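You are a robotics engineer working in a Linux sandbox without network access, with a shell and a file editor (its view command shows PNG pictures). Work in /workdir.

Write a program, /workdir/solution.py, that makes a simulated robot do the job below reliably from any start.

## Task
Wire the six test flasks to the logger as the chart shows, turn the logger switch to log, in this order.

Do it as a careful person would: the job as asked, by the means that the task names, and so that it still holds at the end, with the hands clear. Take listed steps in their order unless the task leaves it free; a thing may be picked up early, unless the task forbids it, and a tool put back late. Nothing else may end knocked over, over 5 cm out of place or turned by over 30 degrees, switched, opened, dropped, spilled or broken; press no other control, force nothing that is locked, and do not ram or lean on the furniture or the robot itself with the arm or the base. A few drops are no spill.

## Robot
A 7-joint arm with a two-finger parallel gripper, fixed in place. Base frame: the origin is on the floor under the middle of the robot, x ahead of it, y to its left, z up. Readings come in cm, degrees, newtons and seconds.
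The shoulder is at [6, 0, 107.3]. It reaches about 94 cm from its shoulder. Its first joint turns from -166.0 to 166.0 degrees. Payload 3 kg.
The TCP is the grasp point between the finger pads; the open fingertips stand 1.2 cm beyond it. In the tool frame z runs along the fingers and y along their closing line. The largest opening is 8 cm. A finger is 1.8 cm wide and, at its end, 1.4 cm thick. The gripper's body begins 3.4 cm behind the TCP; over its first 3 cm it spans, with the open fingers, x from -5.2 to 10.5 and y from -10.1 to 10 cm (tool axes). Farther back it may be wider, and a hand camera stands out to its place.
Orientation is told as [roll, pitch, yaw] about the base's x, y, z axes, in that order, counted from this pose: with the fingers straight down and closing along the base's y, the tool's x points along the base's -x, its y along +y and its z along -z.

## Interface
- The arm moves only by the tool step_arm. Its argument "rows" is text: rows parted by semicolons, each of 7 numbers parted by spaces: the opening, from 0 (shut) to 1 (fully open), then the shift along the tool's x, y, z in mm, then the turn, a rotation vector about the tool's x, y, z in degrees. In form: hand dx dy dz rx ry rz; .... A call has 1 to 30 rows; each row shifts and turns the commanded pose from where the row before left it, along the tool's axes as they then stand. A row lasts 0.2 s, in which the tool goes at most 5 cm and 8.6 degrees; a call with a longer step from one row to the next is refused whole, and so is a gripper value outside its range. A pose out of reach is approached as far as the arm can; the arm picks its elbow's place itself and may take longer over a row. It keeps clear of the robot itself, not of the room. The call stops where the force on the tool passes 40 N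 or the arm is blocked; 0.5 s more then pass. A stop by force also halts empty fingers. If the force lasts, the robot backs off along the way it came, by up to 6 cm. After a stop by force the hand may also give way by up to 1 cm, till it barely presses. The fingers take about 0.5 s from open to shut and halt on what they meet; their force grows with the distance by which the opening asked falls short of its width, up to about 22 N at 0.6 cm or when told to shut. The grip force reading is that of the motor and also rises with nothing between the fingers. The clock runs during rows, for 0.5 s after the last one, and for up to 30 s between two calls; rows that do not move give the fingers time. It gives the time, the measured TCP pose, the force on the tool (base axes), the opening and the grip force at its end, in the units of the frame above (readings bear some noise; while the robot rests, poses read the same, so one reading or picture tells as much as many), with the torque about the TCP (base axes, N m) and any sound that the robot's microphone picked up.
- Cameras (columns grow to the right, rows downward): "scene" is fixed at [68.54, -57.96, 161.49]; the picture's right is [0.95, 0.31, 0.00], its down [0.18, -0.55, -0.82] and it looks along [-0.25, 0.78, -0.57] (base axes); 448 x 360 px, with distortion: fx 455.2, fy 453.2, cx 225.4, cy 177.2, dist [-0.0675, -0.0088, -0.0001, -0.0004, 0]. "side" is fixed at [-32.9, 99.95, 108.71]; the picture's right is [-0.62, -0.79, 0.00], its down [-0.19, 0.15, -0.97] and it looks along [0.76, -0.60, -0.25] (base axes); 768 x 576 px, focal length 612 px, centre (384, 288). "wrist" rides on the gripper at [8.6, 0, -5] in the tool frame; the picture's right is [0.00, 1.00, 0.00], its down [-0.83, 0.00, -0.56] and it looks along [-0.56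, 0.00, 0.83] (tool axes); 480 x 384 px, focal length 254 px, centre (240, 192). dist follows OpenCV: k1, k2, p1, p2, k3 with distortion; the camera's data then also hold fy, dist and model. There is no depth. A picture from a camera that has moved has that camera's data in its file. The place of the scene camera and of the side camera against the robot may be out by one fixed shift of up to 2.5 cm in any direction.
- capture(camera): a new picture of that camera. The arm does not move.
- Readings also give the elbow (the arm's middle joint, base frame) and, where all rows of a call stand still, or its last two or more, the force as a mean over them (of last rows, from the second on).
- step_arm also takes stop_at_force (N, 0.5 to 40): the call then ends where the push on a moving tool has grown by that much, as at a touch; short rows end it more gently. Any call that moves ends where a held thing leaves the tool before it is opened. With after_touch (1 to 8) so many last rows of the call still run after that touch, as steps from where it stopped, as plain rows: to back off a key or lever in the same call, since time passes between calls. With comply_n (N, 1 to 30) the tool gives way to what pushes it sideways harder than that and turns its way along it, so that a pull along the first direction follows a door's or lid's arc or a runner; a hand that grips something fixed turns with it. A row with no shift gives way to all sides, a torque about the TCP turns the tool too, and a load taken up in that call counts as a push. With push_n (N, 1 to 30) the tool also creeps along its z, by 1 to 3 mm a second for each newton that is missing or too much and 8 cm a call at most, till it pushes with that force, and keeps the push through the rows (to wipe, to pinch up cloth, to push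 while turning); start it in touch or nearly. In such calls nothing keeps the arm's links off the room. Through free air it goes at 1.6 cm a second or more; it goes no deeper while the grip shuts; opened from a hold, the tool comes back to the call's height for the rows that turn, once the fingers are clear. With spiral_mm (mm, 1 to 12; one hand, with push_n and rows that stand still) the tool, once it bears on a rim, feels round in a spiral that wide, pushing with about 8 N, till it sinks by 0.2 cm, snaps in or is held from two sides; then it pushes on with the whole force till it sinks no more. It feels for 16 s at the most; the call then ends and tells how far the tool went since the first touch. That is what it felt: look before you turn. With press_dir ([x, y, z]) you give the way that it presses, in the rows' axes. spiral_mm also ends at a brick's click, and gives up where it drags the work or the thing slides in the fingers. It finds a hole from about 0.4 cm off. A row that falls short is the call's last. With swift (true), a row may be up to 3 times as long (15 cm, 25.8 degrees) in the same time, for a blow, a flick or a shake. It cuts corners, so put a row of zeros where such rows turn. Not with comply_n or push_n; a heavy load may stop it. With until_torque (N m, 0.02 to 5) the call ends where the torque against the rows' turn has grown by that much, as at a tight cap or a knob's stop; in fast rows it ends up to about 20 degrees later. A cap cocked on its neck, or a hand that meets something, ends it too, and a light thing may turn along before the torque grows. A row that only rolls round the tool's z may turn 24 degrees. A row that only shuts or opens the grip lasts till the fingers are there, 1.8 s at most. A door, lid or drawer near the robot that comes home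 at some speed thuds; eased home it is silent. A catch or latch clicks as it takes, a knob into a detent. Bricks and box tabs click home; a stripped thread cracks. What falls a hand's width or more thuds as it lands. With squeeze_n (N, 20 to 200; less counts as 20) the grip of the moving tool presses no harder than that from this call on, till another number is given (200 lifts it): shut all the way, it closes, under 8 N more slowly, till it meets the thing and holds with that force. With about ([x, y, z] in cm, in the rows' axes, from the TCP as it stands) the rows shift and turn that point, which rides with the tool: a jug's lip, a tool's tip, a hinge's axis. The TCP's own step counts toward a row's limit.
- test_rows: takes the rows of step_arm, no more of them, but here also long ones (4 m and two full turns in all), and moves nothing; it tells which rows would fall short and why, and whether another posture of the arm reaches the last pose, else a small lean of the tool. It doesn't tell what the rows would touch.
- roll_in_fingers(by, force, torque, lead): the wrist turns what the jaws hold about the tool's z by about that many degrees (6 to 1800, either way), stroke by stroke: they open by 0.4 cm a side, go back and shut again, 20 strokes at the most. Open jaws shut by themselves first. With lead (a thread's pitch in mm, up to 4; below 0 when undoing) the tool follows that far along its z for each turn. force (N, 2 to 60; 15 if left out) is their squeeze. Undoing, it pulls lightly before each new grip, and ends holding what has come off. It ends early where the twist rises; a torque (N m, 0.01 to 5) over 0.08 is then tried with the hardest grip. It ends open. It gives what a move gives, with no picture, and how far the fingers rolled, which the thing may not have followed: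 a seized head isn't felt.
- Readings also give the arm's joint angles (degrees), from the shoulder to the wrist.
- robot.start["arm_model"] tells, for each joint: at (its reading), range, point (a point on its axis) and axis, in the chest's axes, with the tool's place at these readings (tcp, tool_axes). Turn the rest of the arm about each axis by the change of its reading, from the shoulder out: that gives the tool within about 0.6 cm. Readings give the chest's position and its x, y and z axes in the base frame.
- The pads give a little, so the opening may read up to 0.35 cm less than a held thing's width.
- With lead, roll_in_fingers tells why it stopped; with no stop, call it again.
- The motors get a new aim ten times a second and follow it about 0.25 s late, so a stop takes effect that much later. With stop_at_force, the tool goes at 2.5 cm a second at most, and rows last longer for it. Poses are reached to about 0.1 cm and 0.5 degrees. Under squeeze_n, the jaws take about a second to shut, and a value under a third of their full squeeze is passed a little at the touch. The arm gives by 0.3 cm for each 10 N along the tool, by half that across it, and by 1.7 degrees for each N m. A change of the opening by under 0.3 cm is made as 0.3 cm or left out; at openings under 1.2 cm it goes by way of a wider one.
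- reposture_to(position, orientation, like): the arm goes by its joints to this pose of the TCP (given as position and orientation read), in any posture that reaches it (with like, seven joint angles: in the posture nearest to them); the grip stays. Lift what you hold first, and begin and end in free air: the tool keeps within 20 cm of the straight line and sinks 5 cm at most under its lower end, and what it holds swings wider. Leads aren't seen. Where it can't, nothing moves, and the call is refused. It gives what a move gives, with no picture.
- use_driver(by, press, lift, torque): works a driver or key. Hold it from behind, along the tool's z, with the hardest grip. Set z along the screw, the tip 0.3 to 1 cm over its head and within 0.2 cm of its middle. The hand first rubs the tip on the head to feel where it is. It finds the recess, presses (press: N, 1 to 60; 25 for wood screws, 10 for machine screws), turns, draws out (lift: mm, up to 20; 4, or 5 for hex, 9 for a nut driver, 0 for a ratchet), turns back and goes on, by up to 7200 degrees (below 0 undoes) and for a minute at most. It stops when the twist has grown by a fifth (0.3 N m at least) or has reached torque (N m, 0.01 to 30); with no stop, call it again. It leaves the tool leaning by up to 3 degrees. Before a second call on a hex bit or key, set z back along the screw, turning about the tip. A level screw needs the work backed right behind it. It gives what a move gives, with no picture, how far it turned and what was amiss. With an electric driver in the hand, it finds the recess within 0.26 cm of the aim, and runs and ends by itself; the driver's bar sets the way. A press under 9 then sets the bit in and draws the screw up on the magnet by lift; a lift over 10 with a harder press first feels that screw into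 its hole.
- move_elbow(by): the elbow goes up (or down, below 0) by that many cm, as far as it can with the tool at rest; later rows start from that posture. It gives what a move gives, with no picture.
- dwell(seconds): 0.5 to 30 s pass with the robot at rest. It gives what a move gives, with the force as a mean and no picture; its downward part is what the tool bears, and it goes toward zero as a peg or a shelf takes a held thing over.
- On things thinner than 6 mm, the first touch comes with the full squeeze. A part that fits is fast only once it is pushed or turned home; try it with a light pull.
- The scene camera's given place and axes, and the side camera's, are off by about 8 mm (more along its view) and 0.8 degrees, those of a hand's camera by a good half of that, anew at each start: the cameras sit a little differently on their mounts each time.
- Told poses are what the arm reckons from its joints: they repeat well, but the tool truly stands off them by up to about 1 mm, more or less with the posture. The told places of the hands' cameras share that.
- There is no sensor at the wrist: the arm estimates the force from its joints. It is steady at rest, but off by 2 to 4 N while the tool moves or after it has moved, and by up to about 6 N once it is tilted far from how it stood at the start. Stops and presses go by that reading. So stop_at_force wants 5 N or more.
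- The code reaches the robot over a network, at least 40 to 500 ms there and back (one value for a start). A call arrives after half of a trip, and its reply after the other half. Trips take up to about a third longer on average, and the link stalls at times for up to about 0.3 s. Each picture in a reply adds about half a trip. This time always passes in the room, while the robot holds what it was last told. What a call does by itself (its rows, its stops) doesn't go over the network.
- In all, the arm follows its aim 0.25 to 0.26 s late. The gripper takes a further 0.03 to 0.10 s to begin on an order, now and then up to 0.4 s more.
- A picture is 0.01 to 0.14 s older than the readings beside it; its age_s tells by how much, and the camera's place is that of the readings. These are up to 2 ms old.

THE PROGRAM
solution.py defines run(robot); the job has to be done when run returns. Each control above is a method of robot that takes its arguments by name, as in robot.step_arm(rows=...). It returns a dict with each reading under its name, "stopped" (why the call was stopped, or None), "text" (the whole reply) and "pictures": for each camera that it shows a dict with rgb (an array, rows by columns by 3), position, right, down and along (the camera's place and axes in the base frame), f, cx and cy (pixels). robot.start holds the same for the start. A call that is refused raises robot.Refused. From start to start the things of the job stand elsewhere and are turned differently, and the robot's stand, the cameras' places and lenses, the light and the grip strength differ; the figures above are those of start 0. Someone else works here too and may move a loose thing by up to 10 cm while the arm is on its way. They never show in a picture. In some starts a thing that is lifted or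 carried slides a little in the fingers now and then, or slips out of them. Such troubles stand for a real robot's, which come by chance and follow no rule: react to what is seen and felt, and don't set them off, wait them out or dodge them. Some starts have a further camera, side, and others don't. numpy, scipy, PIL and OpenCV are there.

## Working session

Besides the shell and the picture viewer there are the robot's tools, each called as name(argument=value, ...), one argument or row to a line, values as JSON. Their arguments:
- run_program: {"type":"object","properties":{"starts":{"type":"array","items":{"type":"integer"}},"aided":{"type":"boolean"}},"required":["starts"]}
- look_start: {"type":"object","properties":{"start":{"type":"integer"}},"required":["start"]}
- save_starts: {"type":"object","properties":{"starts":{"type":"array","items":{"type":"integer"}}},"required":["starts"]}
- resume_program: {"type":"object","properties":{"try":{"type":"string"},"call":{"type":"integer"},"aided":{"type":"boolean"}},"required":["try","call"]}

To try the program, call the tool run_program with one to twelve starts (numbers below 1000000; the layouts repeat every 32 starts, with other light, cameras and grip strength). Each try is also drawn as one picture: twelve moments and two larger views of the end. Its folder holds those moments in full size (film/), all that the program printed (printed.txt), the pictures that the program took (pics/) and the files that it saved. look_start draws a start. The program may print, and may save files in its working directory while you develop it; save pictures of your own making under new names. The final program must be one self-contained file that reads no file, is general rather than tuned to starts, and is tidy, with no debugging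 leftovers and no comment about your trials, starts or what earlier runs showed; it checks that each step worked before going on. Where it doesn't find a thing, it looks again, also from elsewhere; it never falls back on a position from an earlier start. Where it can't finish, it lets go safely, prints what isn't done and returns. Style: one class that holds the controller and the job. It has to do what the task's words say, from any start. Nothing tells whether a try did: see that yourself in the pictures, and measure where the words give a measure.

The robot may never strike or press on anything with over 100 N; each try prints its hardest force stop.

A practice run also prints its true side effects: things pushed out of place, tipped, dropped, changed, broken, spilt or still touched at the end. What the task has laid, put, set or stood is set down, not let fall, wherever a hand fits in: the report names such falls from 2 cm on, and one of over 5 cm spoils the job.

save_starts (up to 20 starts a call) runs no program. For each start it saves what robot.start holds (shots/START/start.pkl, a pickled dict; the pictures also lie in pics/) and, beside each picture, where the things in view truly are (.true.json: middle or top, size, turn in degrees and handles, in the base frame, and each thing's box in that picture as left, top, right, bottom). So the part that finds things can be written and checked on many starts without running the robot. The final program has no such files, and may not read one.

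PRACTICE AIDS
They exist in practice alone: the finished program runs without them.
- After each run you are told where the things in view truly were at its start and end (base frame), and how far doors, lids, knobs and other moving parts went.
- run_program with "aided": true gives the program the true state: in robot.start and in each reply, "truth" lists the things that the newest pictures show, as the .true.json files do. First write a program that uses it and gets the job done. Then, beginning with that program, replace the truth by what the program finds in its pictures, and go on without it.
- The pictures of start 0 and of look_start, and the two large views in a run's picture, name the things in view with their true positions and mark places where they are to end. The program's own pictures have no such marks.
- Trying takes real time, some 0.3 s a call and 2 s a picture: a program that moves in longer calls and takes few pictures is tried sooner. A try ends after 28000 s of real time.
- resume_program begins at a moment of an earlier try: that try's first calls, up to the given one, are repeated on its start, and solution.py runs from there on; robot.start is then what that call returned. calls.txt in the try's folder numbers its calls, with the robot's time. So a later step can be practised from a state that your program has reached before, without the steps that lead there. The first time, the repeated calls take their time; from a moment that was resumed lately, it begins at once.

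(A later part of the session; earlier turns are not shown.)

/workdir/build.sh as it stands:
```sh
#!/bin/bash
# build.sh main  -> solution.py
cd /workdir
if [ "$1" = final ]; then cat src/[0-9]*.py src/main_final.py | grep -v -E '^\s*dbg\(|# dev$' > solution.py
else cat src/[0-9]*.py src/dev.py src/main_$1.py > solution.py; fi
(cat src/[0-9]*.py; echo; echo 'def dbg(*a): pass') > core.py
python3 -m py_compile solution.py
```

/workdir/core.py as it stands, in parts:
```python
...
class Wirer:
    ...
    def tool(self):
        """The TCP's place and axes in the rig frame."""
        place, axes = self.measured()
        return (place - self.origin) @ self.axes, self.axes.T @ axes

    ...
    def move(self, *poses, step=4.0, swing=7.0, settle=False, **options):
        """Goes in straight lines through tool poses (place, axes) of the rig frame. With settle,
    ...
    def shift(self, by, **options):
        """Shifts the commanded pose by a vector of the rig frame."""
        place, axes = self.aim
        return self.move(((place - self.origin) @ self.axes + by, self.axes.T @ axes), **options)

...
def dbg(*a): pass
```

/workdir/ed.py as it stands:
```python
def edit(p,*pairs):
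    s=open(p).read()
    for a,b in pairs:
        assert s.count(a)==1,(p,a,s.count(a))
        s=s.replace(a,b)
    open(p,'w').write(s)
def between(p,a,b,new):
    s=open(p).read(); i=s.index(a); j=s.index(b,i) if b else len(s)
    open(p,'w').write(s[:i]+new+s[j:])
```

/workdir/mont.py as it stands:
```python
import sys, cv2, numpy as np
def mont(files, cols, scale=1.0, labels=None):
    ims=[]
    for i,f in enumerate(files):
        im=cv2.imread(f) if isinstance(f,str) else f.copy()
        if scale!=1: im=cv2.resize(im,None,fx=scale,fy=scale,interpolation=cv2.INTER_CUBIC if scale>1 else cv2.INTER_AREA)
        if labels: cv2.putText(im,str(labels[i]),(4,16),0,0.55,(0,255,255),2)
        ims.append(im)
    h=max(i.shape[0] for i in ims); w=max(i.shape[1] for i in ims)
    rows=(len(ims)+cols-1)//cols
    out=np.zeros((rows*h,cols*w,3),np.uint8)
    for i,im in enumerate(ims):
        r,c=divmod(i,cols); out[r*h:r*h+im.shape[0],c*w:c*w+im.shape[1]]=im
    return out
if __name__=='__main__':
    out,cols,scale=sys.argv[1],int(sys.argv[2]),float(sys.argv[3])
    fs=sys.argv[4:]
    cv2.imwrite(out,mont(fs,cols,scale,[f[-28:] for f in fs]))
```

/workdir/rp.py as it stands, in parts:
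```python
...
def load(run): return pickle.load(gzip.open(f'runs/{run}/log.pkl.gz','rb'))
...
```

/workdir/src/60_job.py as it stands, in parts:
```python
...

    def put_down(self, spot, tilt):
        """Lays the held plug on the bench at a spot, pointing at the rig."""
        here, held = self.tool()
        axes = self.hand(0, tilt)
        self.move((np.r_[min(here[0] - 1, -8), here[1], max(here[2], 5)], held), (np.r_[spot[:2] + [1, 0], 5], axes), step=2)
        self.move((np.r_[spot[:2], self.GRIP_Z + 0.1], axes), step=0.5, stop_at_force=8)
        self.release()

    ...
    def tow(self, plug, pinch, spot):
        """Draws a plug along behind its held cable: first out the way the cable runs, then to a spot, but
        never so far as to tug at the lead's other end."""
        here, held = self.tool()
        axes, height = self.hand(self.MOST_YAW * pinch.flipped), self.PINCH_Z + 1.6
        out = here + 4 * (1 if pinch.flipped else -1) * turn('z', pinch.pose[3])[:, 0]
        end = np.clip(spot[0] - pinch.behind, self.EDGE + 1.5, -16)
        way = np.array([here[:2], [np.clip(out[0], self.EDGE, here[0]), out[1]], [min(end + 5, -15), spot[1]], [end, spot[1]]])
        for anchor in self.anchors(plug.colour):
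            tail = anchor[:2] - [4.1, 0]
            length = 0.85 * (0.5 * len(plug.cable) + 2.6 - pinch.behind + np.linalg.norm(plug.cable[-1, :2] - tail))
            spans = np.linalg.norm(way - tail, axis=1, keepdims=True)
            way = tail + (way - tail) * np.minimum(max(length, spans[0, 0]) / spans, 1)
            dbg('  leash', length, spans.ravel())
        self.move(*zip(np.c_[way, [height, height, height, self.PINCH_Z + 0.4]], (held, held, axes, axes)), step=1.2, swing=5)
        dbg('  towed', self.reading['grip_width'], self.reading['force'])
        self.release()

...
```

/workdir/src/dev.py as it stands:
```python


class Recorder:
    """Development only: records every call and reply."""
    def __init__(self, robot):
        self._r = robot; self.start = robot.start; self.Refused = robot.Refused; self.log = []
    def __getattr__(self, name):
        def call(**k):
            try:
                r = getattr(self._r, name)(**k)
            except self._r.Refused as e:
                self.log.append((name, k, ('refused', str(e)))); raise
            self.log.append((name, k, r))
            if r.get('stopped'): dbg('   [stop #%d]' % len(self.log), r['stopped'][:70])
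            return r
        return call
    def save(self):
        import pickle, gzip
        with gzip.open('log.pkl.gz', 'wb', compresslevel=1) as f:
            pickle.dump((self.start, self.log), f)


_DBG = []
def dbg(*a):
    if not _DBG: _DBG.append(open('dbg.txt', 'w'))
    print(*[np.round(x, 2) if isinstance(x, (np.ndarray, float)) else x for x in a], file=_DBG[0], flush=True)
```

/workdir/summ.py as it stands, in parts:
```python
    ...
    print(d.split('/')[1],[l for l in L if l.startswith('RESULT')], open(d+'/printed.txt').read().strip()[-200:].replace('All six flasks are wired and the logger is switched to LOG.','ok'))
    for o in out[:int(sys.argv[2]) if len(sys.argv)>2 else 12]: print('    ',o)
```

View /workdir/v/a.png

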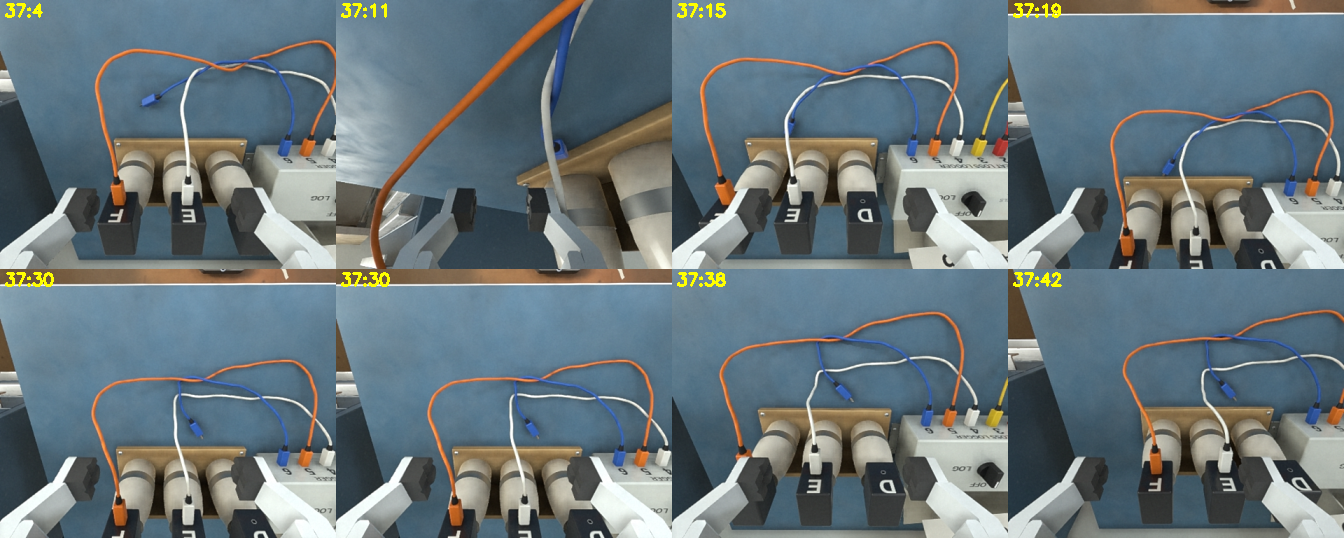

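```bash
cd /workdir; python3 - <<'E'
from ed import *
J='src/60_job.py'
edit(J,("""        self.move(*zip(np.c_[way, [height, height, height, self.PINCH_Z + 0.4]], (held, held, axes, axes)), step=1.2, swing=5)
""","""        self.drag(*zip(np.c_[way, [height, height, height, self.PINCH_Z + 0.4]], (held, held, axes, axes)))
"""),
("""        self.move((np.r_[min(here[0] - 1, -8), here[1], max(here[2], 5)], held), (np.r_[spot[:2] + [1, 0], 5], axes), step=2)
        self.move((np.r_[spot[:2], self.GRIP_Z + 0.1], axes), step=0.5, stop_at_force=8)
""","""        self.drag((np.r_[min(here[0] - 1, -8), here[1], max(here[2], 5)], held), (np.r_[spot[:2] + [1, 0], 5], axes))
        place, axes = self.tool()
        self.move((np.r_[place[:2] - [1, 0], self.GRIP_Z + 0.1], axes), step=0.5, stop_at_force=8)
"""),
("    def put_down(",'''    def drag(self, *poses):
        """Moves low among the leads. Where one of them holds the hand back, it gives way and ends there."""
        start = self.tool()[0]
        if not self.move(*poses, step=1.5, swing=6, stop_at_force=10):
            dbg('  SNAGGED', self.tool()[0], self.reading['force'])
            back = (start - self.tool()[0]) * [1, 1, 0]
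            self.shift(back * min(2.5 / (np.linalg.norm(back) + 0.1), 1), step=0.5)

    def put_down('''))
E
./build.sh job
```

```text
(no output)
```

run_program(
  starts=[69,43,46,47,49,51,52,53,54,56],
)

```text
start 69: the program ran to its end; ended at 442 s after 266 calls; force stops 0; side effects: none; picture: runs/015_start69/film.png
truly, at the start (base frame, cm): red lead middle [16.9, 58.0, 73.4]; red plug middle [14.7, 82.6, 73.6], turned -49.0 degrees; red plug middle [40.1, 52.5, 73.6], turned -50.0 degrees; yellow lead middle [20.5, 52.0, 73.2]; yellow plug middle [22.4, 71.1, 73.6], turned -59.0 degrees; yellow plug middle [38.4, 44.5, 73.6], turned -62.0 degrees; green lead middle [17.1, 55.0, 73.5]; green plug middle [15.1, 69.5, 73.6], turned -42.0 degrees; green plug middle [30.5, 52.8, 73.6], turned -42.0 degrees; blue lead middle [48.2, 24.5, 73.5]; blue plug middle [62.0, 21.9, 73.7], turned -47.0 degrees; blue plug middle [46.8, 38.8, 73.7], turned -46.0 degrees; white lead middle [50.9, 29.2, 73.2]; white plug middle [69.5, 24.1, 73.6], turned -52.0 degrees; white plug middle [50.2, 48.4, 73.6], turned -52.0 degrees; orange lead middle [49.2, 25.7, 73.3]
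truly, at the end (base frame, cm): red lead middle [22.8, 63.1, 78.0]; red plug middle [22.2, 81.6, 88.0], turned -45.0 degrees; red plug middle [44.1, 59.7, 77.0], turned -45.0 degrees; yellow lead middle [29.0, 59.2, 78.2]; yellow plug middle [28.1, 75.5, 88.0], turned -45.0 degrees; yellow plug middle [47.0, 56.8, 77.0], turned -45.0 degrees; green lead middle [30.5, 59.9, 80.4]; green plug middle [34.2, 69.6, 88.0], turned -45.0 degrees; green plug middle [41.3, 62.5, 77.0], turned -45.0 degrees; blue lead middle [53.6, 37.3, 79.9]; blue plug middle [62.5, 41.3, 88.0], turned -45.0 degrees; blue plug middle [55.4, 48.4, 77.0], turned -45.0 degrees; white lead middle [52.2, 36.4, 78.2]; white plug middle [68.5, 35.3, 88.0], turned -45.0 degrees; white plug middle [49.8, 54.0, 77.0], turned -45.0 degrees; orange lead middle [56.3, 35.8, 82.7]
All six flasks are wired and the logger is switched to LOG.

start 43: the program ran to its end; ended at 629 s after 291 calls; force stops 1, the hardest at 40 N; side effects: none; picture: runs/015_start43/film.png
truly, at the start (base frame, cm): red lead middle [7.2, 52.0, 73.1]; red plug middle [9.3, 76.2, 73.6], turned -58.0 degrees; red plug middle [29.5, 42.3, 73.6], turned -61.0 degrees; yellow lead middle [13.5, 48.2, 73.3]; yellow plug middle [6.1, 66.0, 73.6], turned -28.0 degrees; yellow plug middle [32.5, 50.1, 73.6], turned -30.0 degrees; green lead middle [16.9, 57.4, 73.3]; green plug middle [16.2, 71.5, 73.6], turned -50.0 degrees; green plug middle [30.7, 54.0, 73.6], turned -50.0 degrees; blue lead middle [47.0, 24.1, 73.4]; blue plug middle [60.0, 17.9, 73.7], turned -67.0 degrees; blue plug middle [49.4, 37.9, 73.6], turned -62.0 degrees; white lead middle [48.6, 22.7, 73.4]; white plug middle [68.0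, 20.0, 73.6], turned -48.0 degrees; white plug middle [46.2, 41.7, 73.6], turned -40.0 degrees; orange lead middle [40.2, 21.2, 73.0]
truly, at the end (base frame, cm): red lead middle [18.9, 60.2, 77.2]; red plug middle [18.6, 78.1, 88.0], turned -45.0 degrees; red plug middle [40.6, 56.1, 77.0], turned -45.0 degrees; yellow lead middle [25.4, 55.7, 78.0]; yellow plug middle [24.7, 72.0, 88.0], turned -45.0 degrees; yellow plug middle [43.4, 53.3, 77.0], turned -45.0 degrees; green lead middle [26.9, 56.4, 80.5]; green plug middle [30.7, 66.0, 88.0], turned -45.0 degrees; green plug middle [37.7, 59.0, 77.0], turned -45.0 degrees; blue lead middle [50.0, 34.4, 79.2]; blue plug middle [59.0, 37.8, 88.0], turned -45.0 degrees; blue plug middle [51.9, 44.8, 77.0], turned -45.0 degrees; white lead middle [47.3, 35.2, 79.1]; white plug middle [65.0, 31.8, 88.0], turned -46.0 degrees; white plug middle [46.2, 50.5, 77.0], turned -45.0 degrees; orange lead middle [53.3, 30.2, 77.0]
All six flasks are wired and the logger is switched to LOG.

start 46: the program ran to its end; ended at 379 s after 231 calls; force stops 0; side effects: none; picture: runs/015_start46/film.png
truly, at the start (base frame, cm): red lead middle [0.7, 43.7, 71.1]; red plug middle [-7.1, 64.3, 73.6], turned -32.0 degrees; red plug middle [26.5, 43.6, 73.6], turned -32.0 degrees; yellow lead middle [4.4, 42.3, 73.2]; yellow plug middle [4.5, 61.6, 73.7], turned -53.0 degrees; yellow plug middle [22.8, 36.4, 73.6], turned -54.0 degrees; green lead middle [7.2, 54.1, 73.3]; green plug middle [5.2, 68.1, 73.6], turned -45.0 degrees; green plug middle [21.2, 52.1, 73.6], turned -45.0 degrees; blue lead middle [35.4, 19.4, 73.4]; blue plug middle [48.0, 13.5, 73.7], turned -59.0 degrees; blue plug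 middle [37.3, 34.0, 73.6], turned -56.0 degrees; white lead middle [39.2, 19.5, 73.2]; white plug middle [58.4, 17.1, 73.6], turned -43.0 degrees; white plug middle [35.2, 37.5, 73.6], turned -49.0 degrees; orange lead middle [31.5, 16.3, 73.2]
truly, at the end (base frame, cm): red lead middle [7.0, 55.1, 77.2]; red plug middle [8.0, 74.5, 88.0], turned -45.0 degrees; red plug middle [30.0, 52.6, 77.0], turned -45.0 degrees; yellow lead middle [16.2, 52.3, 77.9]; yellow plug middle [14.1, 68.5, 88.0], turned -44.0 degrees; yellow plug middle [32.8, 49.8, 77.0], turned -45.0 degrees; green lead middle [16.3, 53.7, 79.6]; green plug middle [20.1, 62.5, 88.0], turned -45.0 degrees; green plug middle [27.1, 55.4, 77.0], turned -45.0 degrees; blue lead middle [38.7, 30.5, 80.4]; blue plug middle [48.4, 34.2, 88.0], turned -45.0 degrees; blue plug middle [41.3, 41.3, 77.0], turned -45.0 degrees; white lead middle [38.0, 29.2, 78.5]; white plug middle [54.4, 28.2, 88.0], turned -45.0 degrees; white plug middle [35.6, 46.9, 77.0], turned -45.0 degrees; orange lead middle [39.4, 22.9, 77.1]
All six flasks are wired and the logger is switched to LOG.

start 47: the program ran to its end; ended at 430 s after 240 calls; force stops 0; side effects: none; picture: runs/015_start47/film.png
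truly, at the start (base frame, cm): red lead middle [13.3, 51.8, 71.4]; red plug middle [8.8, 75.4, 73.6], turned -45.0 degrees; red plug middle [36.9, 47.6, 73.6], turned -45.0 degrees; yellow lead middle [16.4, 57.8, 73.2]; yellow plug middle [15.0, 77.0, 73.6], turned -50.0 degrees; yellow plug middle [35.1, 53.3, 73.6], turned -50.0 degrees; green lead middle [17.5, 59.5, 73.3]; green plug middle [16.4, 73.7, 73.6], turned -49.0 degrees; green plug middle [31.4, 56.6, 73.6], turned -49.0 degrees; blue lead middle [53.8, 26.6, 73.3]; blue plug middle [67.9, 25.5, 73.6], turned -41.0 degrees; blue plug middle [50.9, 40.4, 73.6], turned -41.0 degrees; white lead middle [51.4, 25.0, 73.2]; white plug middle [70.6, 22.7, 73.6], turned -43.0 degrees; white plug middle [47.9, 44.0, 73.6], turned -43.0 degrees; orange lead middle [48.8, 20.5, 73.2]
truly, at the end (base frame, cm): red lead middle [22.9, 60.5, 77.3]; red plug middle [22.2, 81.6, 88.0], turned -45.0 degrees; red plug middle [44.1, 59.7, 77.0], turned -45.0 degrees; yellow lead middle [29.4, 59.2, 78.3]; yellow plug middle [28.2, 75.6, 88.0], turned -45.0 degrees; yellow plug middle [46.9, 56.9, 77.0], turned -45.0 degrees; green lead middle [30.4, 60.0, 80.9]; green plug middle [34.2, 69.6, 88.0], turned -45.0 degrees; green plug middle [41.3, 62.5, 77.0], turned -45.0 degrees; blue lead middle [52.9, 37.5, 80.4]; blue plug middle [62.5, 41.3, 88.0], turned -45.0 degrees; blue plug middle [55.4, 48.4, 77.0], turned -45.0 degrees; white lead middle [52.2, 36.5, 78.3]; white plug middle [68.5, 35.3, 88.0], turned -45.0 degrees; white plug middle [49.8, 54.0, 77.0], turned -45.0 degrees; orange lead middle [54.5, 28.9, 77.3]
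All six flasks are wired and the logger is switched to LOG.

start 49: the program ran to its end; ended at 438 s after 239 calls; force stops 0; side effects: none; picture: runs/015_start49/film.png
truly, at the start (base frame, cm): red lead middle [9.5, 58.2, 73.2]; red plug middle [6.8, 82.2, 73.6], turned -48.0 degrees; red plug middle [33.0, 52.6, 73.6], turned -50.0 degrees; yellow lead middle [10.9, 53.8, 73.4]; yellow plug middle [5.3, 73.3, 73.6], turned -30.0 degrees; yellow plug middle [28.9, 53.7, 73.6], turned -32.0 degrees; green lead middle [11.3, 58.7, 73.3]; green plug middle [10.8, 72.9, 73.6], turned -51.0 degrees; green plug middle [25.0, 55.2, 73.6], turned -51.0 degrees; blue lead middle [46.3, 31.7, 73.3]; blue plug middle [59.8, 27.4, 73.6], turned -54.0 degrees; blue plug middle [46.6, 45.9, 73.6], turned -55.0 degrees; white lead middle [44.4, 23.6, 73.2]; white plug middle [63.7, 22.8, 73.6], turned -39.0 degrees; white plug middle [39.4, 42.2, 73.6], turned -39.0 degrees; orange lead middle [40.4, 23.1, 73.2]
truly, at the end (base frame, cm): red lead middle [14.7, 61.8, 77.2]; red plug middle [15.1, 81.6, 88.0], turned -45.0 degrees; red plug middle [37.1, 59.7, 77.0], turned -45.0 degrees; yellow lead middle [22.1, 59.1, 78.7]; yellow plug middle [21.1, 75.6, 88.0], turned -45.0 degrees; yellow plug middle [39.9, 56.9, 77.0], turned -45.0 degrees; green lead middle [23.4, 59.9, 80.5]; green plug middle [27.1, 69.6, 88.0], turned -45.0 degrees; green plug middle [34.2, 62.5, 77.0], turned -45.0 degrees; blue lead middle [45.8, 37.5, 80.5]; blue plug middle [55.4, 41.3, 88.0], turned -45.0 degrees; blue plug middle [48.4, 48.4, 77.0], turned -45.0 degrees; white lead middle [44.7, 36.3, 78.8]; white plug middle [61.4, 35.3, 88.0], turned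 -45.0 degrees; white plug middle [42.7, 54.0, 77.0], turned -45.0 degrees; orange lead middle [46.9, 29.2, 77.2]
All six flasks are wired and the logger is switched to LOG.

start 51: the program ran to its end; ended at 397 s after 219 calls; force stops 0; side effects: none; picture: runs/015_start51/film.png
truly, at the start (base frame, cm): red lead middle [11.7, 54.0, 71.9]; red plug middle [10.4, 78.0, 73.6], turned -51.0 degrees; red plug middle [35.1, 47.1, 73.6], turned -51.0 degrees; yellow lead middle [17.9, 55.8, 73.2]; yellow plug middle [12.5, 74.3, 73.6], turned -37.0 degrees; yellow plug middle [37.2, 55.4, 73.6], turned -37.0 degrees; green lead middle [17.6, 61.5, 73.3]; green plug middle [19.8, 75.5, 73.6], turned -62.0 degrees; green plug middle [30.3, 55.4, 73.6], turned -62.0 degrees; blue lead middle [54.7, 25.6, 73.4]; blue plug middle [68.1, 26.3, 73.6], turned -31.0 degrees; blue plug middle [51.7, 39.0, 73.6], turned -42.0 degrees; white lead middle [46.4, 33.3, 73.3]; white plug middle [65.9, 29.8, 73.6], turned -45.0 degrees; white plug middle [43.3, 51.6, 73.6], turned -51.0 degrees; orange lead middle [42.0, 24.5, 72.5]
truly, at the end (base frame, cm): red lead middle [22.7, 60.8, 77.3]; red plug middle [22.2, 81.6, 88.0], turned -45.0 degrees; red plug middle [44.1, 59.7, 77.0], turned -45.0 degrees; yellow lead middle [29.4, 59.2, 78.3]; yellow plug middle [28.2, 75.6, 88.0], turned -45.0 degrees; yellow plug middle [47.0, 56.9, 77.0], turned -45.0 degrees; green lead middle [30.5, 59.9, 80.6]; green plug middle [34.2, 69.6, 88.0], turned -45.0 degrees; green plug middle [41.3, 62.5, 77.0], turned -45.0 degrees; blue lead middle [52.9, 37.5, 80.4]; blue plug middle [62.5, 41.3, 88.0], turned -45.0 degrees; blue plug middle [55.4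, 48.4, 77.0], turned -45.0 degrees; white lead middle [52.6, 36.4, 78.0]; white plug middle [68.5, 35.3, 88.0], turned -45.0 degrees; white plug middle [49.8, 54.0, 77.0], turned -45.0 degrees; orange lead middle [53.2, 30.2, 77.2]
All six flasks are wired and the logger is switched to LOG.

start 52: the program ran to its end; ended at 422 s after 231 calls; force stops 0; side effects: none; picture: runs/015_start52/film.png
truly, at the start (base frame, cm): red lead middle [6.7, 55.8, 73.2]; red plug middle [6.9, 80.1, 73.6], turned -55.0 degrees; red plug middle [29.7, 47.9, 73.6], turned -55.0 degrees; yellow lead middle [9.9, 57.3, 73.2]; yellow plug middle [8.8, 76.5, 73.6], turned -51.0 degrees; yellow plug middle [28.6, 52.5, 73.6], turned -51.0 degrees; green lead middle [15.3, 59.3, 73.3]; green plug middle [11.6, 73.0, 73.6], turned -38.0 degrees; green plug middle [29.4, 59.0, 73.6], turned -38.0 degrees; blue lead middle [48.3, 30.9, 73.3]; blue plug middle [62.0, 27.4, 73.6], turned -51.0 degrees; blue plug middle [47.8, 45.0, 73.6], turned -51.0 degrees; white lead middle [39.9, 24.7, 73.2]; white plug middle [58.1, 18.1, 73.6], turned -56.0 degrees; white plug middle [40.8, 44.0, 73.6], turned -56.0 degrees; orange lead middle [41.6, 22.0, 73.2]
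truly, at the end (base frame, cm): red lead middle [14.7, 61.7, 77.3]; red plug middle [15.1, 81.6, 88.0], turned -45.0 degrees; red plug middle [37.0, 59.7, 77.0], turned -45.0 degrees; yellow lead middle [23.2, 59.1, 78.2]; yellow plug middle [21.1, 75.6, 88.0], turned -45.0 degrees; yellow plug middle [39.9, 56.8, 77.0], turned -45.0 degrees; green lead middle [23.3, 60.6, 79.8]; green plug middle [27.1, 69.6, 88.0], turned -45.0 degrees; green plug middle [34.2, 62.5, 77.0], turned -45.0 degrees; blue lead middle [45.8, 37.5, 80.5]; blue plug middle [55.4, 41.3, 88.0], turned -45.0 degrees; blue plug middle [48.4, 48.4, 77.0], turned -45.0 degrees; white lead middle [45.0, 36.5, 78.3]; white plug middle [61.4, 35.3, 88.0], turned -45.0 degrees; white plug middle [42.7, 54.0, 77.0], turned -45.0 degrees; orange lead middle [47.2, 29.1, 77.3]
All six flasks are wired and the logger is switched to LOG.

start 53: the program ran to its end; ended at 419 s after 242 calls; force stops 0; side effects: none; picture: runs/015_start53/film.png
truly, at the start (base frame, cm): red lead middle [19.9, 49.6, 73.2]; red plug middle [13.4, 73.1, 73.6], turned -39.0 degrees; red plug middle [44.2, 48.3, 73.6], turned -39.0 degrees; yellow lead middle [19.9, 51.9, 73.2]; yellow plug middle [17.2, 71.0, 73.6], turned -46.0 degrees; yellow plug middle [38.9, 48.7, 73.6], turned -46.0 degrees; green lead middle [21.7, 54.5, 73.3]; green plug middle [21.3, 68.7, 73.6], turned -52.0 degrees; green plug middle [35.4, 50.9, 73.6], turned -52.0 degrees; blue lead middle [51.6, 18.7, 73.5]; blue plug middle [65.0, 17.8, 73.6], turned -37.0 degrees; blue plug middle [49.6, 32.5, 73.6], turned -45.0 degrees; white lead middle [52.8, 18.8, 73.2]; white plug middle [72.2, 17.9, 73.6], turned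 -38.0 degrees; white plug middle [47.1, 36.3, 73.6], turned -45.0 degrees; orange lead middle [47.5, 14.4, 73.2]
truly, at the end (base frame, cm): red lead middle [22.9, 53.5, 77.3]; red plug middle [22.2, 74.5, 88.0], turned -45.0 degrees; red plug middle [44.1, 52.6, 77.0], turned -45.0 degrees; yellow lead middle [29.5, 52.1, 78.3]; yellow plug middle [28.2, 68.5, 88.0], turned -45.0 degrees; yellow plug middle [46.9, 49.8, 77.0], turned -45.0 degrees; green lead middle [30.5, 52.8, 80.5]; green plug middle [34.2, 62.5, 88.0], turned -45.0 degrees; green plug middle [41.3, 55.4, 77.0], turned -45.0 degrees; blue lead middle [53.5, 30.4, 79.6]; blue plug middle [62.5, 34.2, 88.0], turned -45.0 degrees; blue plug middle [55.3, 41.2, 77.0], turned -45.0 degrees; white lead middle [52.2, 29.9, 78.3]; white plug middle [68.5, 28.2, 88.0], turned -45.0 degrees; white plug middle [49.8, 46.9, 77.0], turned -45.0 degrees; orange lead middle [54.1, 22.2, 77.3]
All six flasks are wired and the logger is switched to LOG.

start 54: the program ran to its end; ended at 365 s after 229 calls; force stops 0; side effects: none; picture: runs/015_start54/film.png
truly, at the start (base frame, cm): red lead middle [13.1, 54.0, 72.5]; red plug middle [11.1, 78.2, 73.6], turned -50.0 degrees; red plug middle [36.7, 48.1, 73.6], turned -50.0 degrees; yellow lead middle [14.8, 55.2, 73.2]; yellow plug middle [13.0, 74.4, 73.6], turned -48.0 degrees; yellow plug middle [33.7, 51.2, 73.6], turned -48.0 degrees; green lead middle [19.1, 56.4, 73.3]; green plug middle [16.2, 70.3, 73.6], turned -41.0 degrees; green plug middle [33.2, 55.3, 73.6], turned -41.0 degrees; blue lead middle [53.2, 31.3, 73.3]; blue plug middle [66.6, 26.8, 73.6], turned -55.0 degrees; blue plug middle [53.8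, 45.5, 73.6], turned -55.0 degrees; white lead middle [49.9, 26.3, 73.2]; white plug middle [68.9, 23.3, 73.6], turned -45.0 degrees; white plug middle [47.0, 45.4, 73.6], turned -45.0 degrees; orange lead middle [46.8, 25.5, 73.2]
truly, at the end (base frame, cm): red lead middle [22.0, 61.4, 77.3]; red plug middle [22.2, 81.6, 88.0], turned -45.0 degrees; red plug middle [44.1, 59.7, 77.0], turned -45.0 degrees; yellow lead middle [30.2, 59.1, 78.4]; yellow plug middle [28.2, 75.6, 88.0], turned -45.0 degrees; yellow plug middle [46.9, 56.8, 77.0], turned -45.0 degrees; green lead middle [30.4, 60.5, 79.8]; green plug middle [34.2, 69.6, 88.0], turned -45.0 degrees; green plug middle [41.3, 62.5, 77.0], turned -45.0 degrees; blue lead middle [52.9, 37.5, 80.5]; blue plug middle [62.5, 41.3, 88.0], turned -44.0 degrees; blue plug middle [55.4, 48.4, 77.0], turned -45.0 degrees; white lead middle [52.2, 36.4, 78.3]; white plug middle [68.5, 35.3, 88.0], turned -45.0 degrees; white plug middle [49.8, 54.0, 77.0], turned -45.0 degrees; orange lead middle [53.4, 30.0, 77.3]
All six flasks are wired and the logger is switched to LOG.

start 56: the program ran to its end; ended at 417 s after 247 calls; force stops 0; side effects: none; picture: runs/015_start56/film.png
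truly, at the start (base frame, cm): red lead middle [6.7, 43.7, 73.2]; red plug middle [0.5, 67.2, 73.6], turned -39.0 degrees; red plug middle [31.0, 42.2, 73.6], turned -39.0 degrees; yellow lead middle [6.1, 45.5, 73.2]; yellow plug middle [4.3, 64.7, 73.6], turned -49.0 degrees; yellow plug middle [24.9, 41.4, 73.6], turned -49.0 degrees; green lead middle [13.1, 47.7, 73.3]; green plug middle [7.1, 60.6, 73.6], turned -29.0 degrees; green plug middle [27.1, 49.7, 73.6], turned -29.0 degrees; blue lead middle [43.3, 19.9, 73.3]; blue plug middle [56.9, 16.1, 73.6], turned -52.0 degrees; blue plug middle [43.0, 34.1, 73.6], turned -52.0 degrees; white lead middle [38.2, 12.3, 73.2]; white plug middle [57.2, 9.7, 73.6], turned -44.0 degrees; white plug middle [35.1, 31.4, 73.6], turned -42.0 degrees; orange lead middle [39.7, 15.2, 73.4]
truly, at the end (base frame, cm): red lead middle [12.1, 50.1, 77.2]; red plug middle [11.6, 71.0, 88.0], turned -45.0 degrees; red plug middle [33.5, 49.1, 77.0], turned -45.0 degrees; yellow lead middle [18.9, 48.2, 78.8]; yellow plug middle [17.6, 65.0, 88.0], turned -45.0 degrees; yellow plug middle [36.3, 46.2, 77.0], turned -45.0 degrees; green lead middle [19.8, 49.3, 80.6]; green plug middle [23.6, 59.0, 88.0], turned -45.0 degrees; green plug middle [30.7, 51.9, 77.0], turned -45.0 degrees; blue lead middle [42.9, 26.9, 79.7]; blue plug middle [51.9, 30.7, 88.0], turned -45.0 degrees; blue plug middle [44.8, 37.8, 77.0], turned -45.0 degrees; white lead middle [41.5, 26.5, 78.5]; white plug middle [57.9, 24.7, 88.0], turned -45.0 degrees; white plug middle [39.2, 43.4, 77.0], turned -45.0 degrees; orange lead middle [42.4, 20.2, 77.2]
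All six flasks are wired and the logger is switched to LOG.
```

```bash
cd /workdir; cp solution.py good_015_dev.py; sed -i "s/    for o in out\[:/    out=[o for o in out if not re.search(r'PARK \\\\w+ \\\\[|TOW \\\\w+ \\\\[',o) or len(sys.argv)>3]\n    for o in out[:/" summ.py; python3 summ.py 015 22 | cut -c1-150
```

```text
015_start43 ['RESULT [] tries 13 moves 3'] ok
     @152 red A t0: SPIRAL [-0.22 0.09 0.01] [-1.5, -8.2, -9.6] None
     @227 blue D t0 cost 0.71
     @227 blue D t0: SPIRAL [-0.15 0.21 0.02] [-3.3, -5.4, -11.0] None
     @227 blue D t0: [stop #240] 5: F at 40 N (the
     @227 blue D t0: SPIRAL [-0.02 0.2 -0.06] [-1.7, -9.3, -3.7] None
     @227 blue D t0: SPIRAL [-0.01 0.14 0.06] [0.7, -0.2, -1.2] None
015_start46 ['RESULT [] tries 12 moves 1'] ok
015_start47 ['RESULT [] tries 12 moves 2'] ok
015_start49 ['RESULT [] tries 12 moves 1'] ok
     @108 STEREO 114 orange [-8.78 -4.18 0.7 -5.12 2.54 0. ] 0.54
015_start51 ['RESULT [] tries 12 moves 0'] ok
015_start52 ['RESULT [] tries 12 moves 1'] ok
015_start53 ['RESULT [] tries 12 moves 2'] ok
015_start54 ['RESULT [] tries 12 moves 1'] ok
015_start56 ['RESULT [] tries 12 moves 2'] ok
015_start69 ['RESULT [] tries 12 moves 2'] ok
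     @177 red A t0 cost 0.51
     @233 white E t0 cost 0.53
```

```bash
cd /workdir; sed -n '/red flask A/,/survey/p;/blue flask D/,/RESULT/p' runs/015_start43/dbg.txt | grep -v -E 'grip .* pinned|straighten|->' | cut -c1-130 | sed 's/  */ /g' | head -60; grep -B6 -A3 STEREO runs/015_start49/dbg.txt | grep -v '#v' | cut -c1-130; python3 - <<'E'
from rp import *
start,log=load('015_start43')
for i in list(range(161,170))+list(range(235,252)):
    n,k,r=log[i]
    print(i+1,n,{a:b for a,b in k.items() if a not in('rows','press_dir')},r.get('heard'),r.get('grip_width'),(r.get('stopped') or '')[:150])
E
```

```text
-- red flask A try 0 {'tilt': 12.0, 'ahead': -0.5, 'aside': 0.0, 'opening': 2.4, 'cost': 0.17}
 hover 155 [ 0.25 -0. 0.28] 0.66
 down [ 0.01 -0. 0.04] [-1.1, -0.3, -2.0]
 held score 0.31 #v
 held 161 [ 0.02 -0.08 0.02 1.73] 1.22 [ 73. 46. 14. 80. -23. 47. 52.]
 [stop #163] stopped in row 14: the force on the tool changed by as much as was ask
 push [-0.28 0.1 0.09] [-2.3, -5.3, 1.2] None
 SPIRAL [-0.22 0.09 0.01] [-1.5, -8.2, -9.6] None
 held score 0.29 #v
 held 167 [ 0.01 -0.08 -0.11 -7.29] 1.22 [ 73. 46. 14. 79. -22. 49. 51.]
 [stop #169] stopped in row 15: the force on the tool changed by as much as was ask
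 push [0.18 0.08 0.03] [-3.0, -2.6, 1.9] snap
survey 173 or(-15.6,-40.1,-9)0.75 bl(-14.8,-34.5,-33)0.75 wh(-7.6,-38.8,-17)0.80
-- blue flask D try 0 {'tilt': 12.0, 'ahead': -0.5, 'aside': 0.0, 'opening': 2.4, 'cost': 0.71}
 hover 230 [ 0.05 -0.02 -2.52] 0.62
 down [-0.02 0.01 0.05] [-0.3, 1.5, -2.0]
 held score 0.27 #v
 held 236 [ 0.2 -0.08 0.06 -1.55] 1.22 [ 24. 22. 11. 123. -4. 24. -8.]
 [stop #238] stopped in row 14: the force on the tool changed by as much as was ask
 push [-0.2 0.01 -0. ] [-4.5, -3.2, -0.3] None
 SPIRAL [-0.15 0.21 0.02] [-3.3, -5.4, -11.0] None
 [stop #240] stopped in row 5: the force on the tool passed its limit at 40 N (the 
 held score 0.26 #v
 held 242 [ 0.35 -0.06 -0.21 -2.86] 1.22 [ 23. 21. 11. 124. -4. 22. -8.]
 [stop #244] stopped in row 15: the force on the tool changed by as much as was ask
 push [-0.08 0.03 -0.02] [-7.0, -3.2, 0.2] None
 SPIRAL [-0.02 0.2 -0.06] [-1.7, -9.3, -3.7] None
 held score 0.26 #v
 held 248 [ 0.01 -0.06 -0.01 2.23] 1.22 [ 22. 20. 12. 127. -3. 17. -9.]
 [stop #250] stopped in row 13: the force on the tool changed by as much as was ask
 push [-0.14 0.07 -0.03] [-1.3, -0.5, -0.7] None
 [stop #251] stopped in row 5: it sank and bears again, or is held from two sides; 
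 SPIRAL [-0.01 0.14 0.06] [0.7, -0.2, -1.2] None
survey 258 bl(-12.3,-28.8,-1)0.79
-- blue flask D try 1 {'tilt': 12.0, 'ahead': -0.5, 'aside': 0.0, 'opening': 2.4, 'cost': 0.1}
 hover 261 [0.07 0.02 0.07] 0.62
 down [ 0.04 0.03 -0.09] [-1.1, -2.9, -0.3]
 held score 0.28 #v
 held 267 [ 0.06 -0.08 -0.04 -0.41] 1.22 [ 17. 22. 17. 122. -9. 25. -5.]
 [stop #269] stopped in row 15: the force on the tool changed by as much as was ask
 push [ 0.1 0.05 -0.05] [-3.8, -1.9, 0.1] snap
 channel 2 out 0.15 sleeve 0.38 cover 1.00 #v
 channel 5 out 0.15 sleeve 0.43 cover 1.00 #v
 channel 3 out 0.10 sleeve 0.47 cover 1.00 #v
 channel 1 out 0.15 sleeve 0.28 cover 1.00 #v
 channel 6 out 0.15 sleeve 0.28 cover 0.99 #v
 channel 4 out 0.15 sleeve 0.49 cover 1.00 #v
inspect 274 
 flask A out 0.05 sleeve 0.42 cover 1.00 #v
 flask B out 0.10 sleeve 0.45 cover 1.00 #v
 flask C out 0.05 sleeve 0.34 cover 1.00 #v
inspect 277 
 flask F out 0.10 sleeve 0.43 cover 1.00 #v
 flask D out 0.10 sleeve 0.34 cover 0.99 #v
 flask E out 0.10 sleeve 0.45 cover 1.00 #v
inspect 280 
RESULT [] tries 13 moves 3
  held 102 [-0.22 -0.1   0.09 -1.21] 1.21 [ 62.  37.  -2. 117.  -8.  14.  23.]
   [stop #104] stopped in row 15: the force on the tool changed by as much as was ask
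  push [-0.08  0.07  0.03] [0.6, -1.8, 0.2] snap
survey 108 
  STEREO 114 orange [-8.78 -4.18  0.7  -5.12  2.54  0.  ] 0.54
survey 116 or(-13.1,-43.4,-6)0.69 or(-8.9,-4.2,-5)0.67 bl(-8.3,-32.9,-9)0.73 wh(-8.6,-38.6,-18)0.74
-- orange channel 5 try 0 {'tilt': 12.0, 'ahead': -0.1, 'aside': 0.0, 'opening': 2.4, 'cost': 0.31}
162 step_arm {} None 1.22 
163 step_arm {'stop_at_force': 20} None 1.22 stopped in row 14: the force on the tool changed by as much as was asked; the commanded pose now lies on the row's line, as far along as the tool got
164 step_arm {'push_n': 20, 'spiral_mm': 4} None 1.22 
165 step_arm {} None 1.22 
166 step_arm {} None 1.22 
167 capture {'camera': 'wrist'} None None 
168 step_arm {} None 1.22 
169 step_arm {'stop_at_force': 20} snap 1.22 stopped in row 15: the force on the tool changed by as much as was asked; the commanded pose now lies on the row's line, as far along as the tool got
170 step_arm {} None 2.2 
236 capture {'camera': 'wrist'} None None 
237 step_arm {} None 1.22 
238 step_arm {'stop_at_force': 20} None 1.22 stopped in row 14: the force on the tool changed by as much as was asked; the commanded pose now lies on the row's line, as far along as the tool got
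239 step_arm {'push_n': 20, 'spiral_mm': 4} None 1.22 
240 step_arm {} None 1.22 stopped in row 5: the force on the tool passed its limit at 40 N (the readings are from after the stop); the commanded pose is now the measured one
241 step_arm {} None 1.22 
242 capture {'camera': 'wrist'} None None 
243 step_arm {} None 1.22 
244 step_arm {'stop_at_force': 20} None 1.22 stopped in row 15: the force on the tool changed by as much as was asked; the commanded pose now lies on the row's line, as far along as the tool got
245 step_arm {'push_n': 20, 'spiral_mm': 4} None 1.22 
246 step_arm {} None 1.22 
247 step_arm {} None 1.22 
248 capture {'camera': 'wrist'} None None 
249 step_arm {} None 1.22 
250 step_arm {'stop_at_force': 20} None 1.22 stopped in row 13: the force on the tool changed by as much as was asked; the commanded pose now lies on the row's line, as far along as the tool got
251 step_arm {'push_n': 20, 'spiral_mm': 4} None 1.22 stopped in row 5: it sank and bears again, or is held from two sides; the commanded pose is now the measured one
252 step_arm {} None 1.22 
```

```bash
cd /workdir; cat > t25.py <<'E'
import glob,re,sys,numpy as np
num=lambda s:[float(x) for x in re.findall(r'-?\d+\.?\d*(?:e-?\d+)?',s)]
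A=[]
for d in sorted(sum([glob.glob(f'runs/{r}_start*') for r in sys.argv[1:]],[])):
    R=[]
    for l in open(d+'/dbg.txt'):
        if l.startswith('--'): flask='flask' in l; side=0 if not flask else 1 if l.split()[3] in 'ABC' else -1; first=True
        if re.match(r'  held \d',l): h=num(l)[1:5]
        if l.startswith('  push') and first:
            first=False; p=num(l)[:6]; R.append([side,*h,*p,'snap' in l])
    R=np.array(R,float); A.append(R); ok=R[:,-1]==1
    print(d[5:],'held y %.2f'%R[:,2].mean(),' | '.join('%5.2f %5.2f %5.2f F %4.1f %4.1f'%tuple(R[ok&(R[:,0]==s)][:,[5,6,7,9,10]].mean(0)) for s in (1,0,-1)),int((~ok).sum()))
A=np.vstack(A); ok=A[:,-1]==1
for s in (1,0,-1): print(s,np.round(A[ok&(A[:,0]==s)].mean(0),2),np.round(A[ok&(A[:,0]==s)].std(0),2))
print(np.round(A[~ok],2)); print(np.round(np.corrcoef(A[ok][:,1:-1].T)[:4,4:],2))
E
python3 t25.py 013 015
```

```text
013_start33 held y -0.03  0.18  0.00  0.02 F -0.6  0.4 |  0.06  0.02 -0.02 F  0.9  0.3 |  0.21  0.03 -0.01 F  1.5  1.3 0
013_start35 held y -0.02  0.40 -0.01 -0.04 F -2.4  1.6 |  0.00 -0.04 -0.06 F  1.1 -1.5 |  0.05 -0.06 -0.05 F  1.4 -1.2 0
013_start36 held y -0.06  0.13  0.11  0.06 F  1.8  0.8 | -0.00  0.08  0.01 F  0.6  0.6 |  0.05  0.06  0.01 F -0.6  0.6 0
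013_start37 held y -0.08  0.22  0.07 -0.02 F -2.5 -1.2 |  0.01  0.06 -0.03 F -2.5 -0.9 | -0.08  0.06  0.01 F -0.7 -1.6 0
013_start38 held y 0.10  0.32 -0.07 -0.04 F -5.4  0.3 |  0.03 -0.12 -0.04 F -1.1  0.3 |  0.05 -0.13 -0.02 F -3.0  0.4 3
013_start40 held y -0.10  0.15  0.08  0.01 F -1.9  0.1 |  0.02  0.08 -0.02 F -1.7 -0.8 |  0.17  0.07  0.01 F -1.7  0.4 0
013_start42 held y -0.05  0.36  0.03  0.00 F -7.9  0.1 |  0.03  0.01 -0.01 F -1.6 -1.4 | -0.01  0.02  0.02 F -1.4  0.3 1
013_start45 held y -0.02  0.22 -0.07 -0.02 F -8.2  1.1 | -0.03 -0.06 -0.07 F -2.7 -0.9 | -0.10 -0.03 -0.03 F -2.0 -0.3 0
015_start43 held y -0.07  0.16  0.07  0.01 F -2.1  0.0 |  0.02  0.07 -0.01 F -2.3 -1.3 |  0.09  0.05 -0.02 F -2.1 -0.0 2
015_start46 held y -0.04  0.14  0.05  0.00 F -1.5  0.8 |  0.02  0.05 -0.02 F -1.6 -0.1 |  0.18  0.05 -0.00 F -2.4  0.4 0
015_start47 held y 0.02  0.10  0.05  0.02 F -3.1  1.5 |  0.06  0.05 -0.03 F -0.2 -0.1 |  0.23  0.03  0.00 F -1.2  1.1 0
015_start49 held y -0.07  0.16  0.06  0.04 F -1.5  1.1 | -0.03  0.06  0.01 F -1.8  1.1 |  0.19  0.06  0.03 F -4.3  2.2 0
015_start51 held y -0.06  0.06  0.12  0.01 F -0.9  1.2 | -0.03  0.10  0.00 F  0.1  0.7 |  0.08  0.10 -0.03 F -0.7  1.4 0
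015_start52 held y -0.04 -0.01  0.03  0.00 F -2.3 -0.6 | -0.01  0.01 -0.03 F -2.2 -0.1 |  0.22 -0.02  0.00 F -2.0  0.8 0
015_start53 held y 0.03  0.31 -0.07 -0.05 F -4.6  2.8 |  0.09 -0.07 -0.04 F -1.3  2.2 |  0.11 -0.05 -0.03 F -1.8  1.8 0
015_start54 held y -0.13  0.36  0.02  0.02 F -9.3  1.5 | -0.03  0.01 -0.01 F -0.8 -0.3 | -0.07  0.01  0.02 F -2.4 -0.6 0
015_start56 held y -0.04 -0.03  0.08 -0.03 F -1.4  0.0 | -0.07  0.07 -0.02 F  0.5 -0.1 |  0.19  0.07 -0.04 F  0.7 -1.6 0
015_start69 held y -0.08  0.23  0.02  0.02 F -5.1  1.1 | -0.04 -0.01  0.01 F -2.3  0.4 |  0.03  0.01 -0.04 F -3.2  0.7 0
1 [ 1.    0.07 -0.05  0.01  1.14  0.19  0.03  0.   -2.86 -3.1   0.74  1.  ] [0.   0.1  0.05 0.05 1.13 0.14 0.05 0.04 3.79 4.32 1.22 0.  ]
0 [ 0.   -0.04 -0.04  0.01  0.29  0.01  0.02 -0.02 -1.61 -1.04 -0.11  1.  ] [0.   0.11 0.05 0.04 1.24 0.08 0.06 0.03 1.93 1.82 1.36 0.  ]
-1 [-1.    0.04 -0.04  0.01  0.84  0.09  0.02 -0.01 -2.69 -1.43  0.34  1.  ] [0.   0.18 0.06 0.05 1.06 0.13 0.06 0.03 2.3  2.03 1.3  0.  ]
[[ 0.    0.11  0.12 -0.04  0.92 -1.35  0.13 -0.02 -2.1  -1.3   0.1   0.  ]
 [ 1.   -0.03  0.04  0.2   4.7  -1.16  0.06  0.1  -2.6  -3.2   2.9   0.  ]
 [ 1.    0.06  0.11  0.03  1.12 -0.98 -0.04  0.03  1.4  -0.9   1.5   0.  ]
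 [ 1.    0.05 -0.1  -0.04  6.64  0.02  0.   -0.04 -1.2   0.6  -0.4   0.  ]
 [ 1.    0.02 -0.08  0.02  1.73 -0.28  0.1   0.09 -2.3  -5.3   1.2   0.  ]
 [-1.    0.2  -0.08  0.06 -1.55 -0.2   0.01 -0.   -4.5  -3.2  -0.3   0.  ]]
[[ 0.37 -0.11 -0.21 -0.06 -0.11 -0.  ]
 [ 0.1  -0.55 -0.29  0.36  0.07  0.17]
 [-0.22  0.4   0.58 -0.02  0.09  0.09]
 [ 0.22  0.08  0.1  -0.02 -0.01  0.03]]
```

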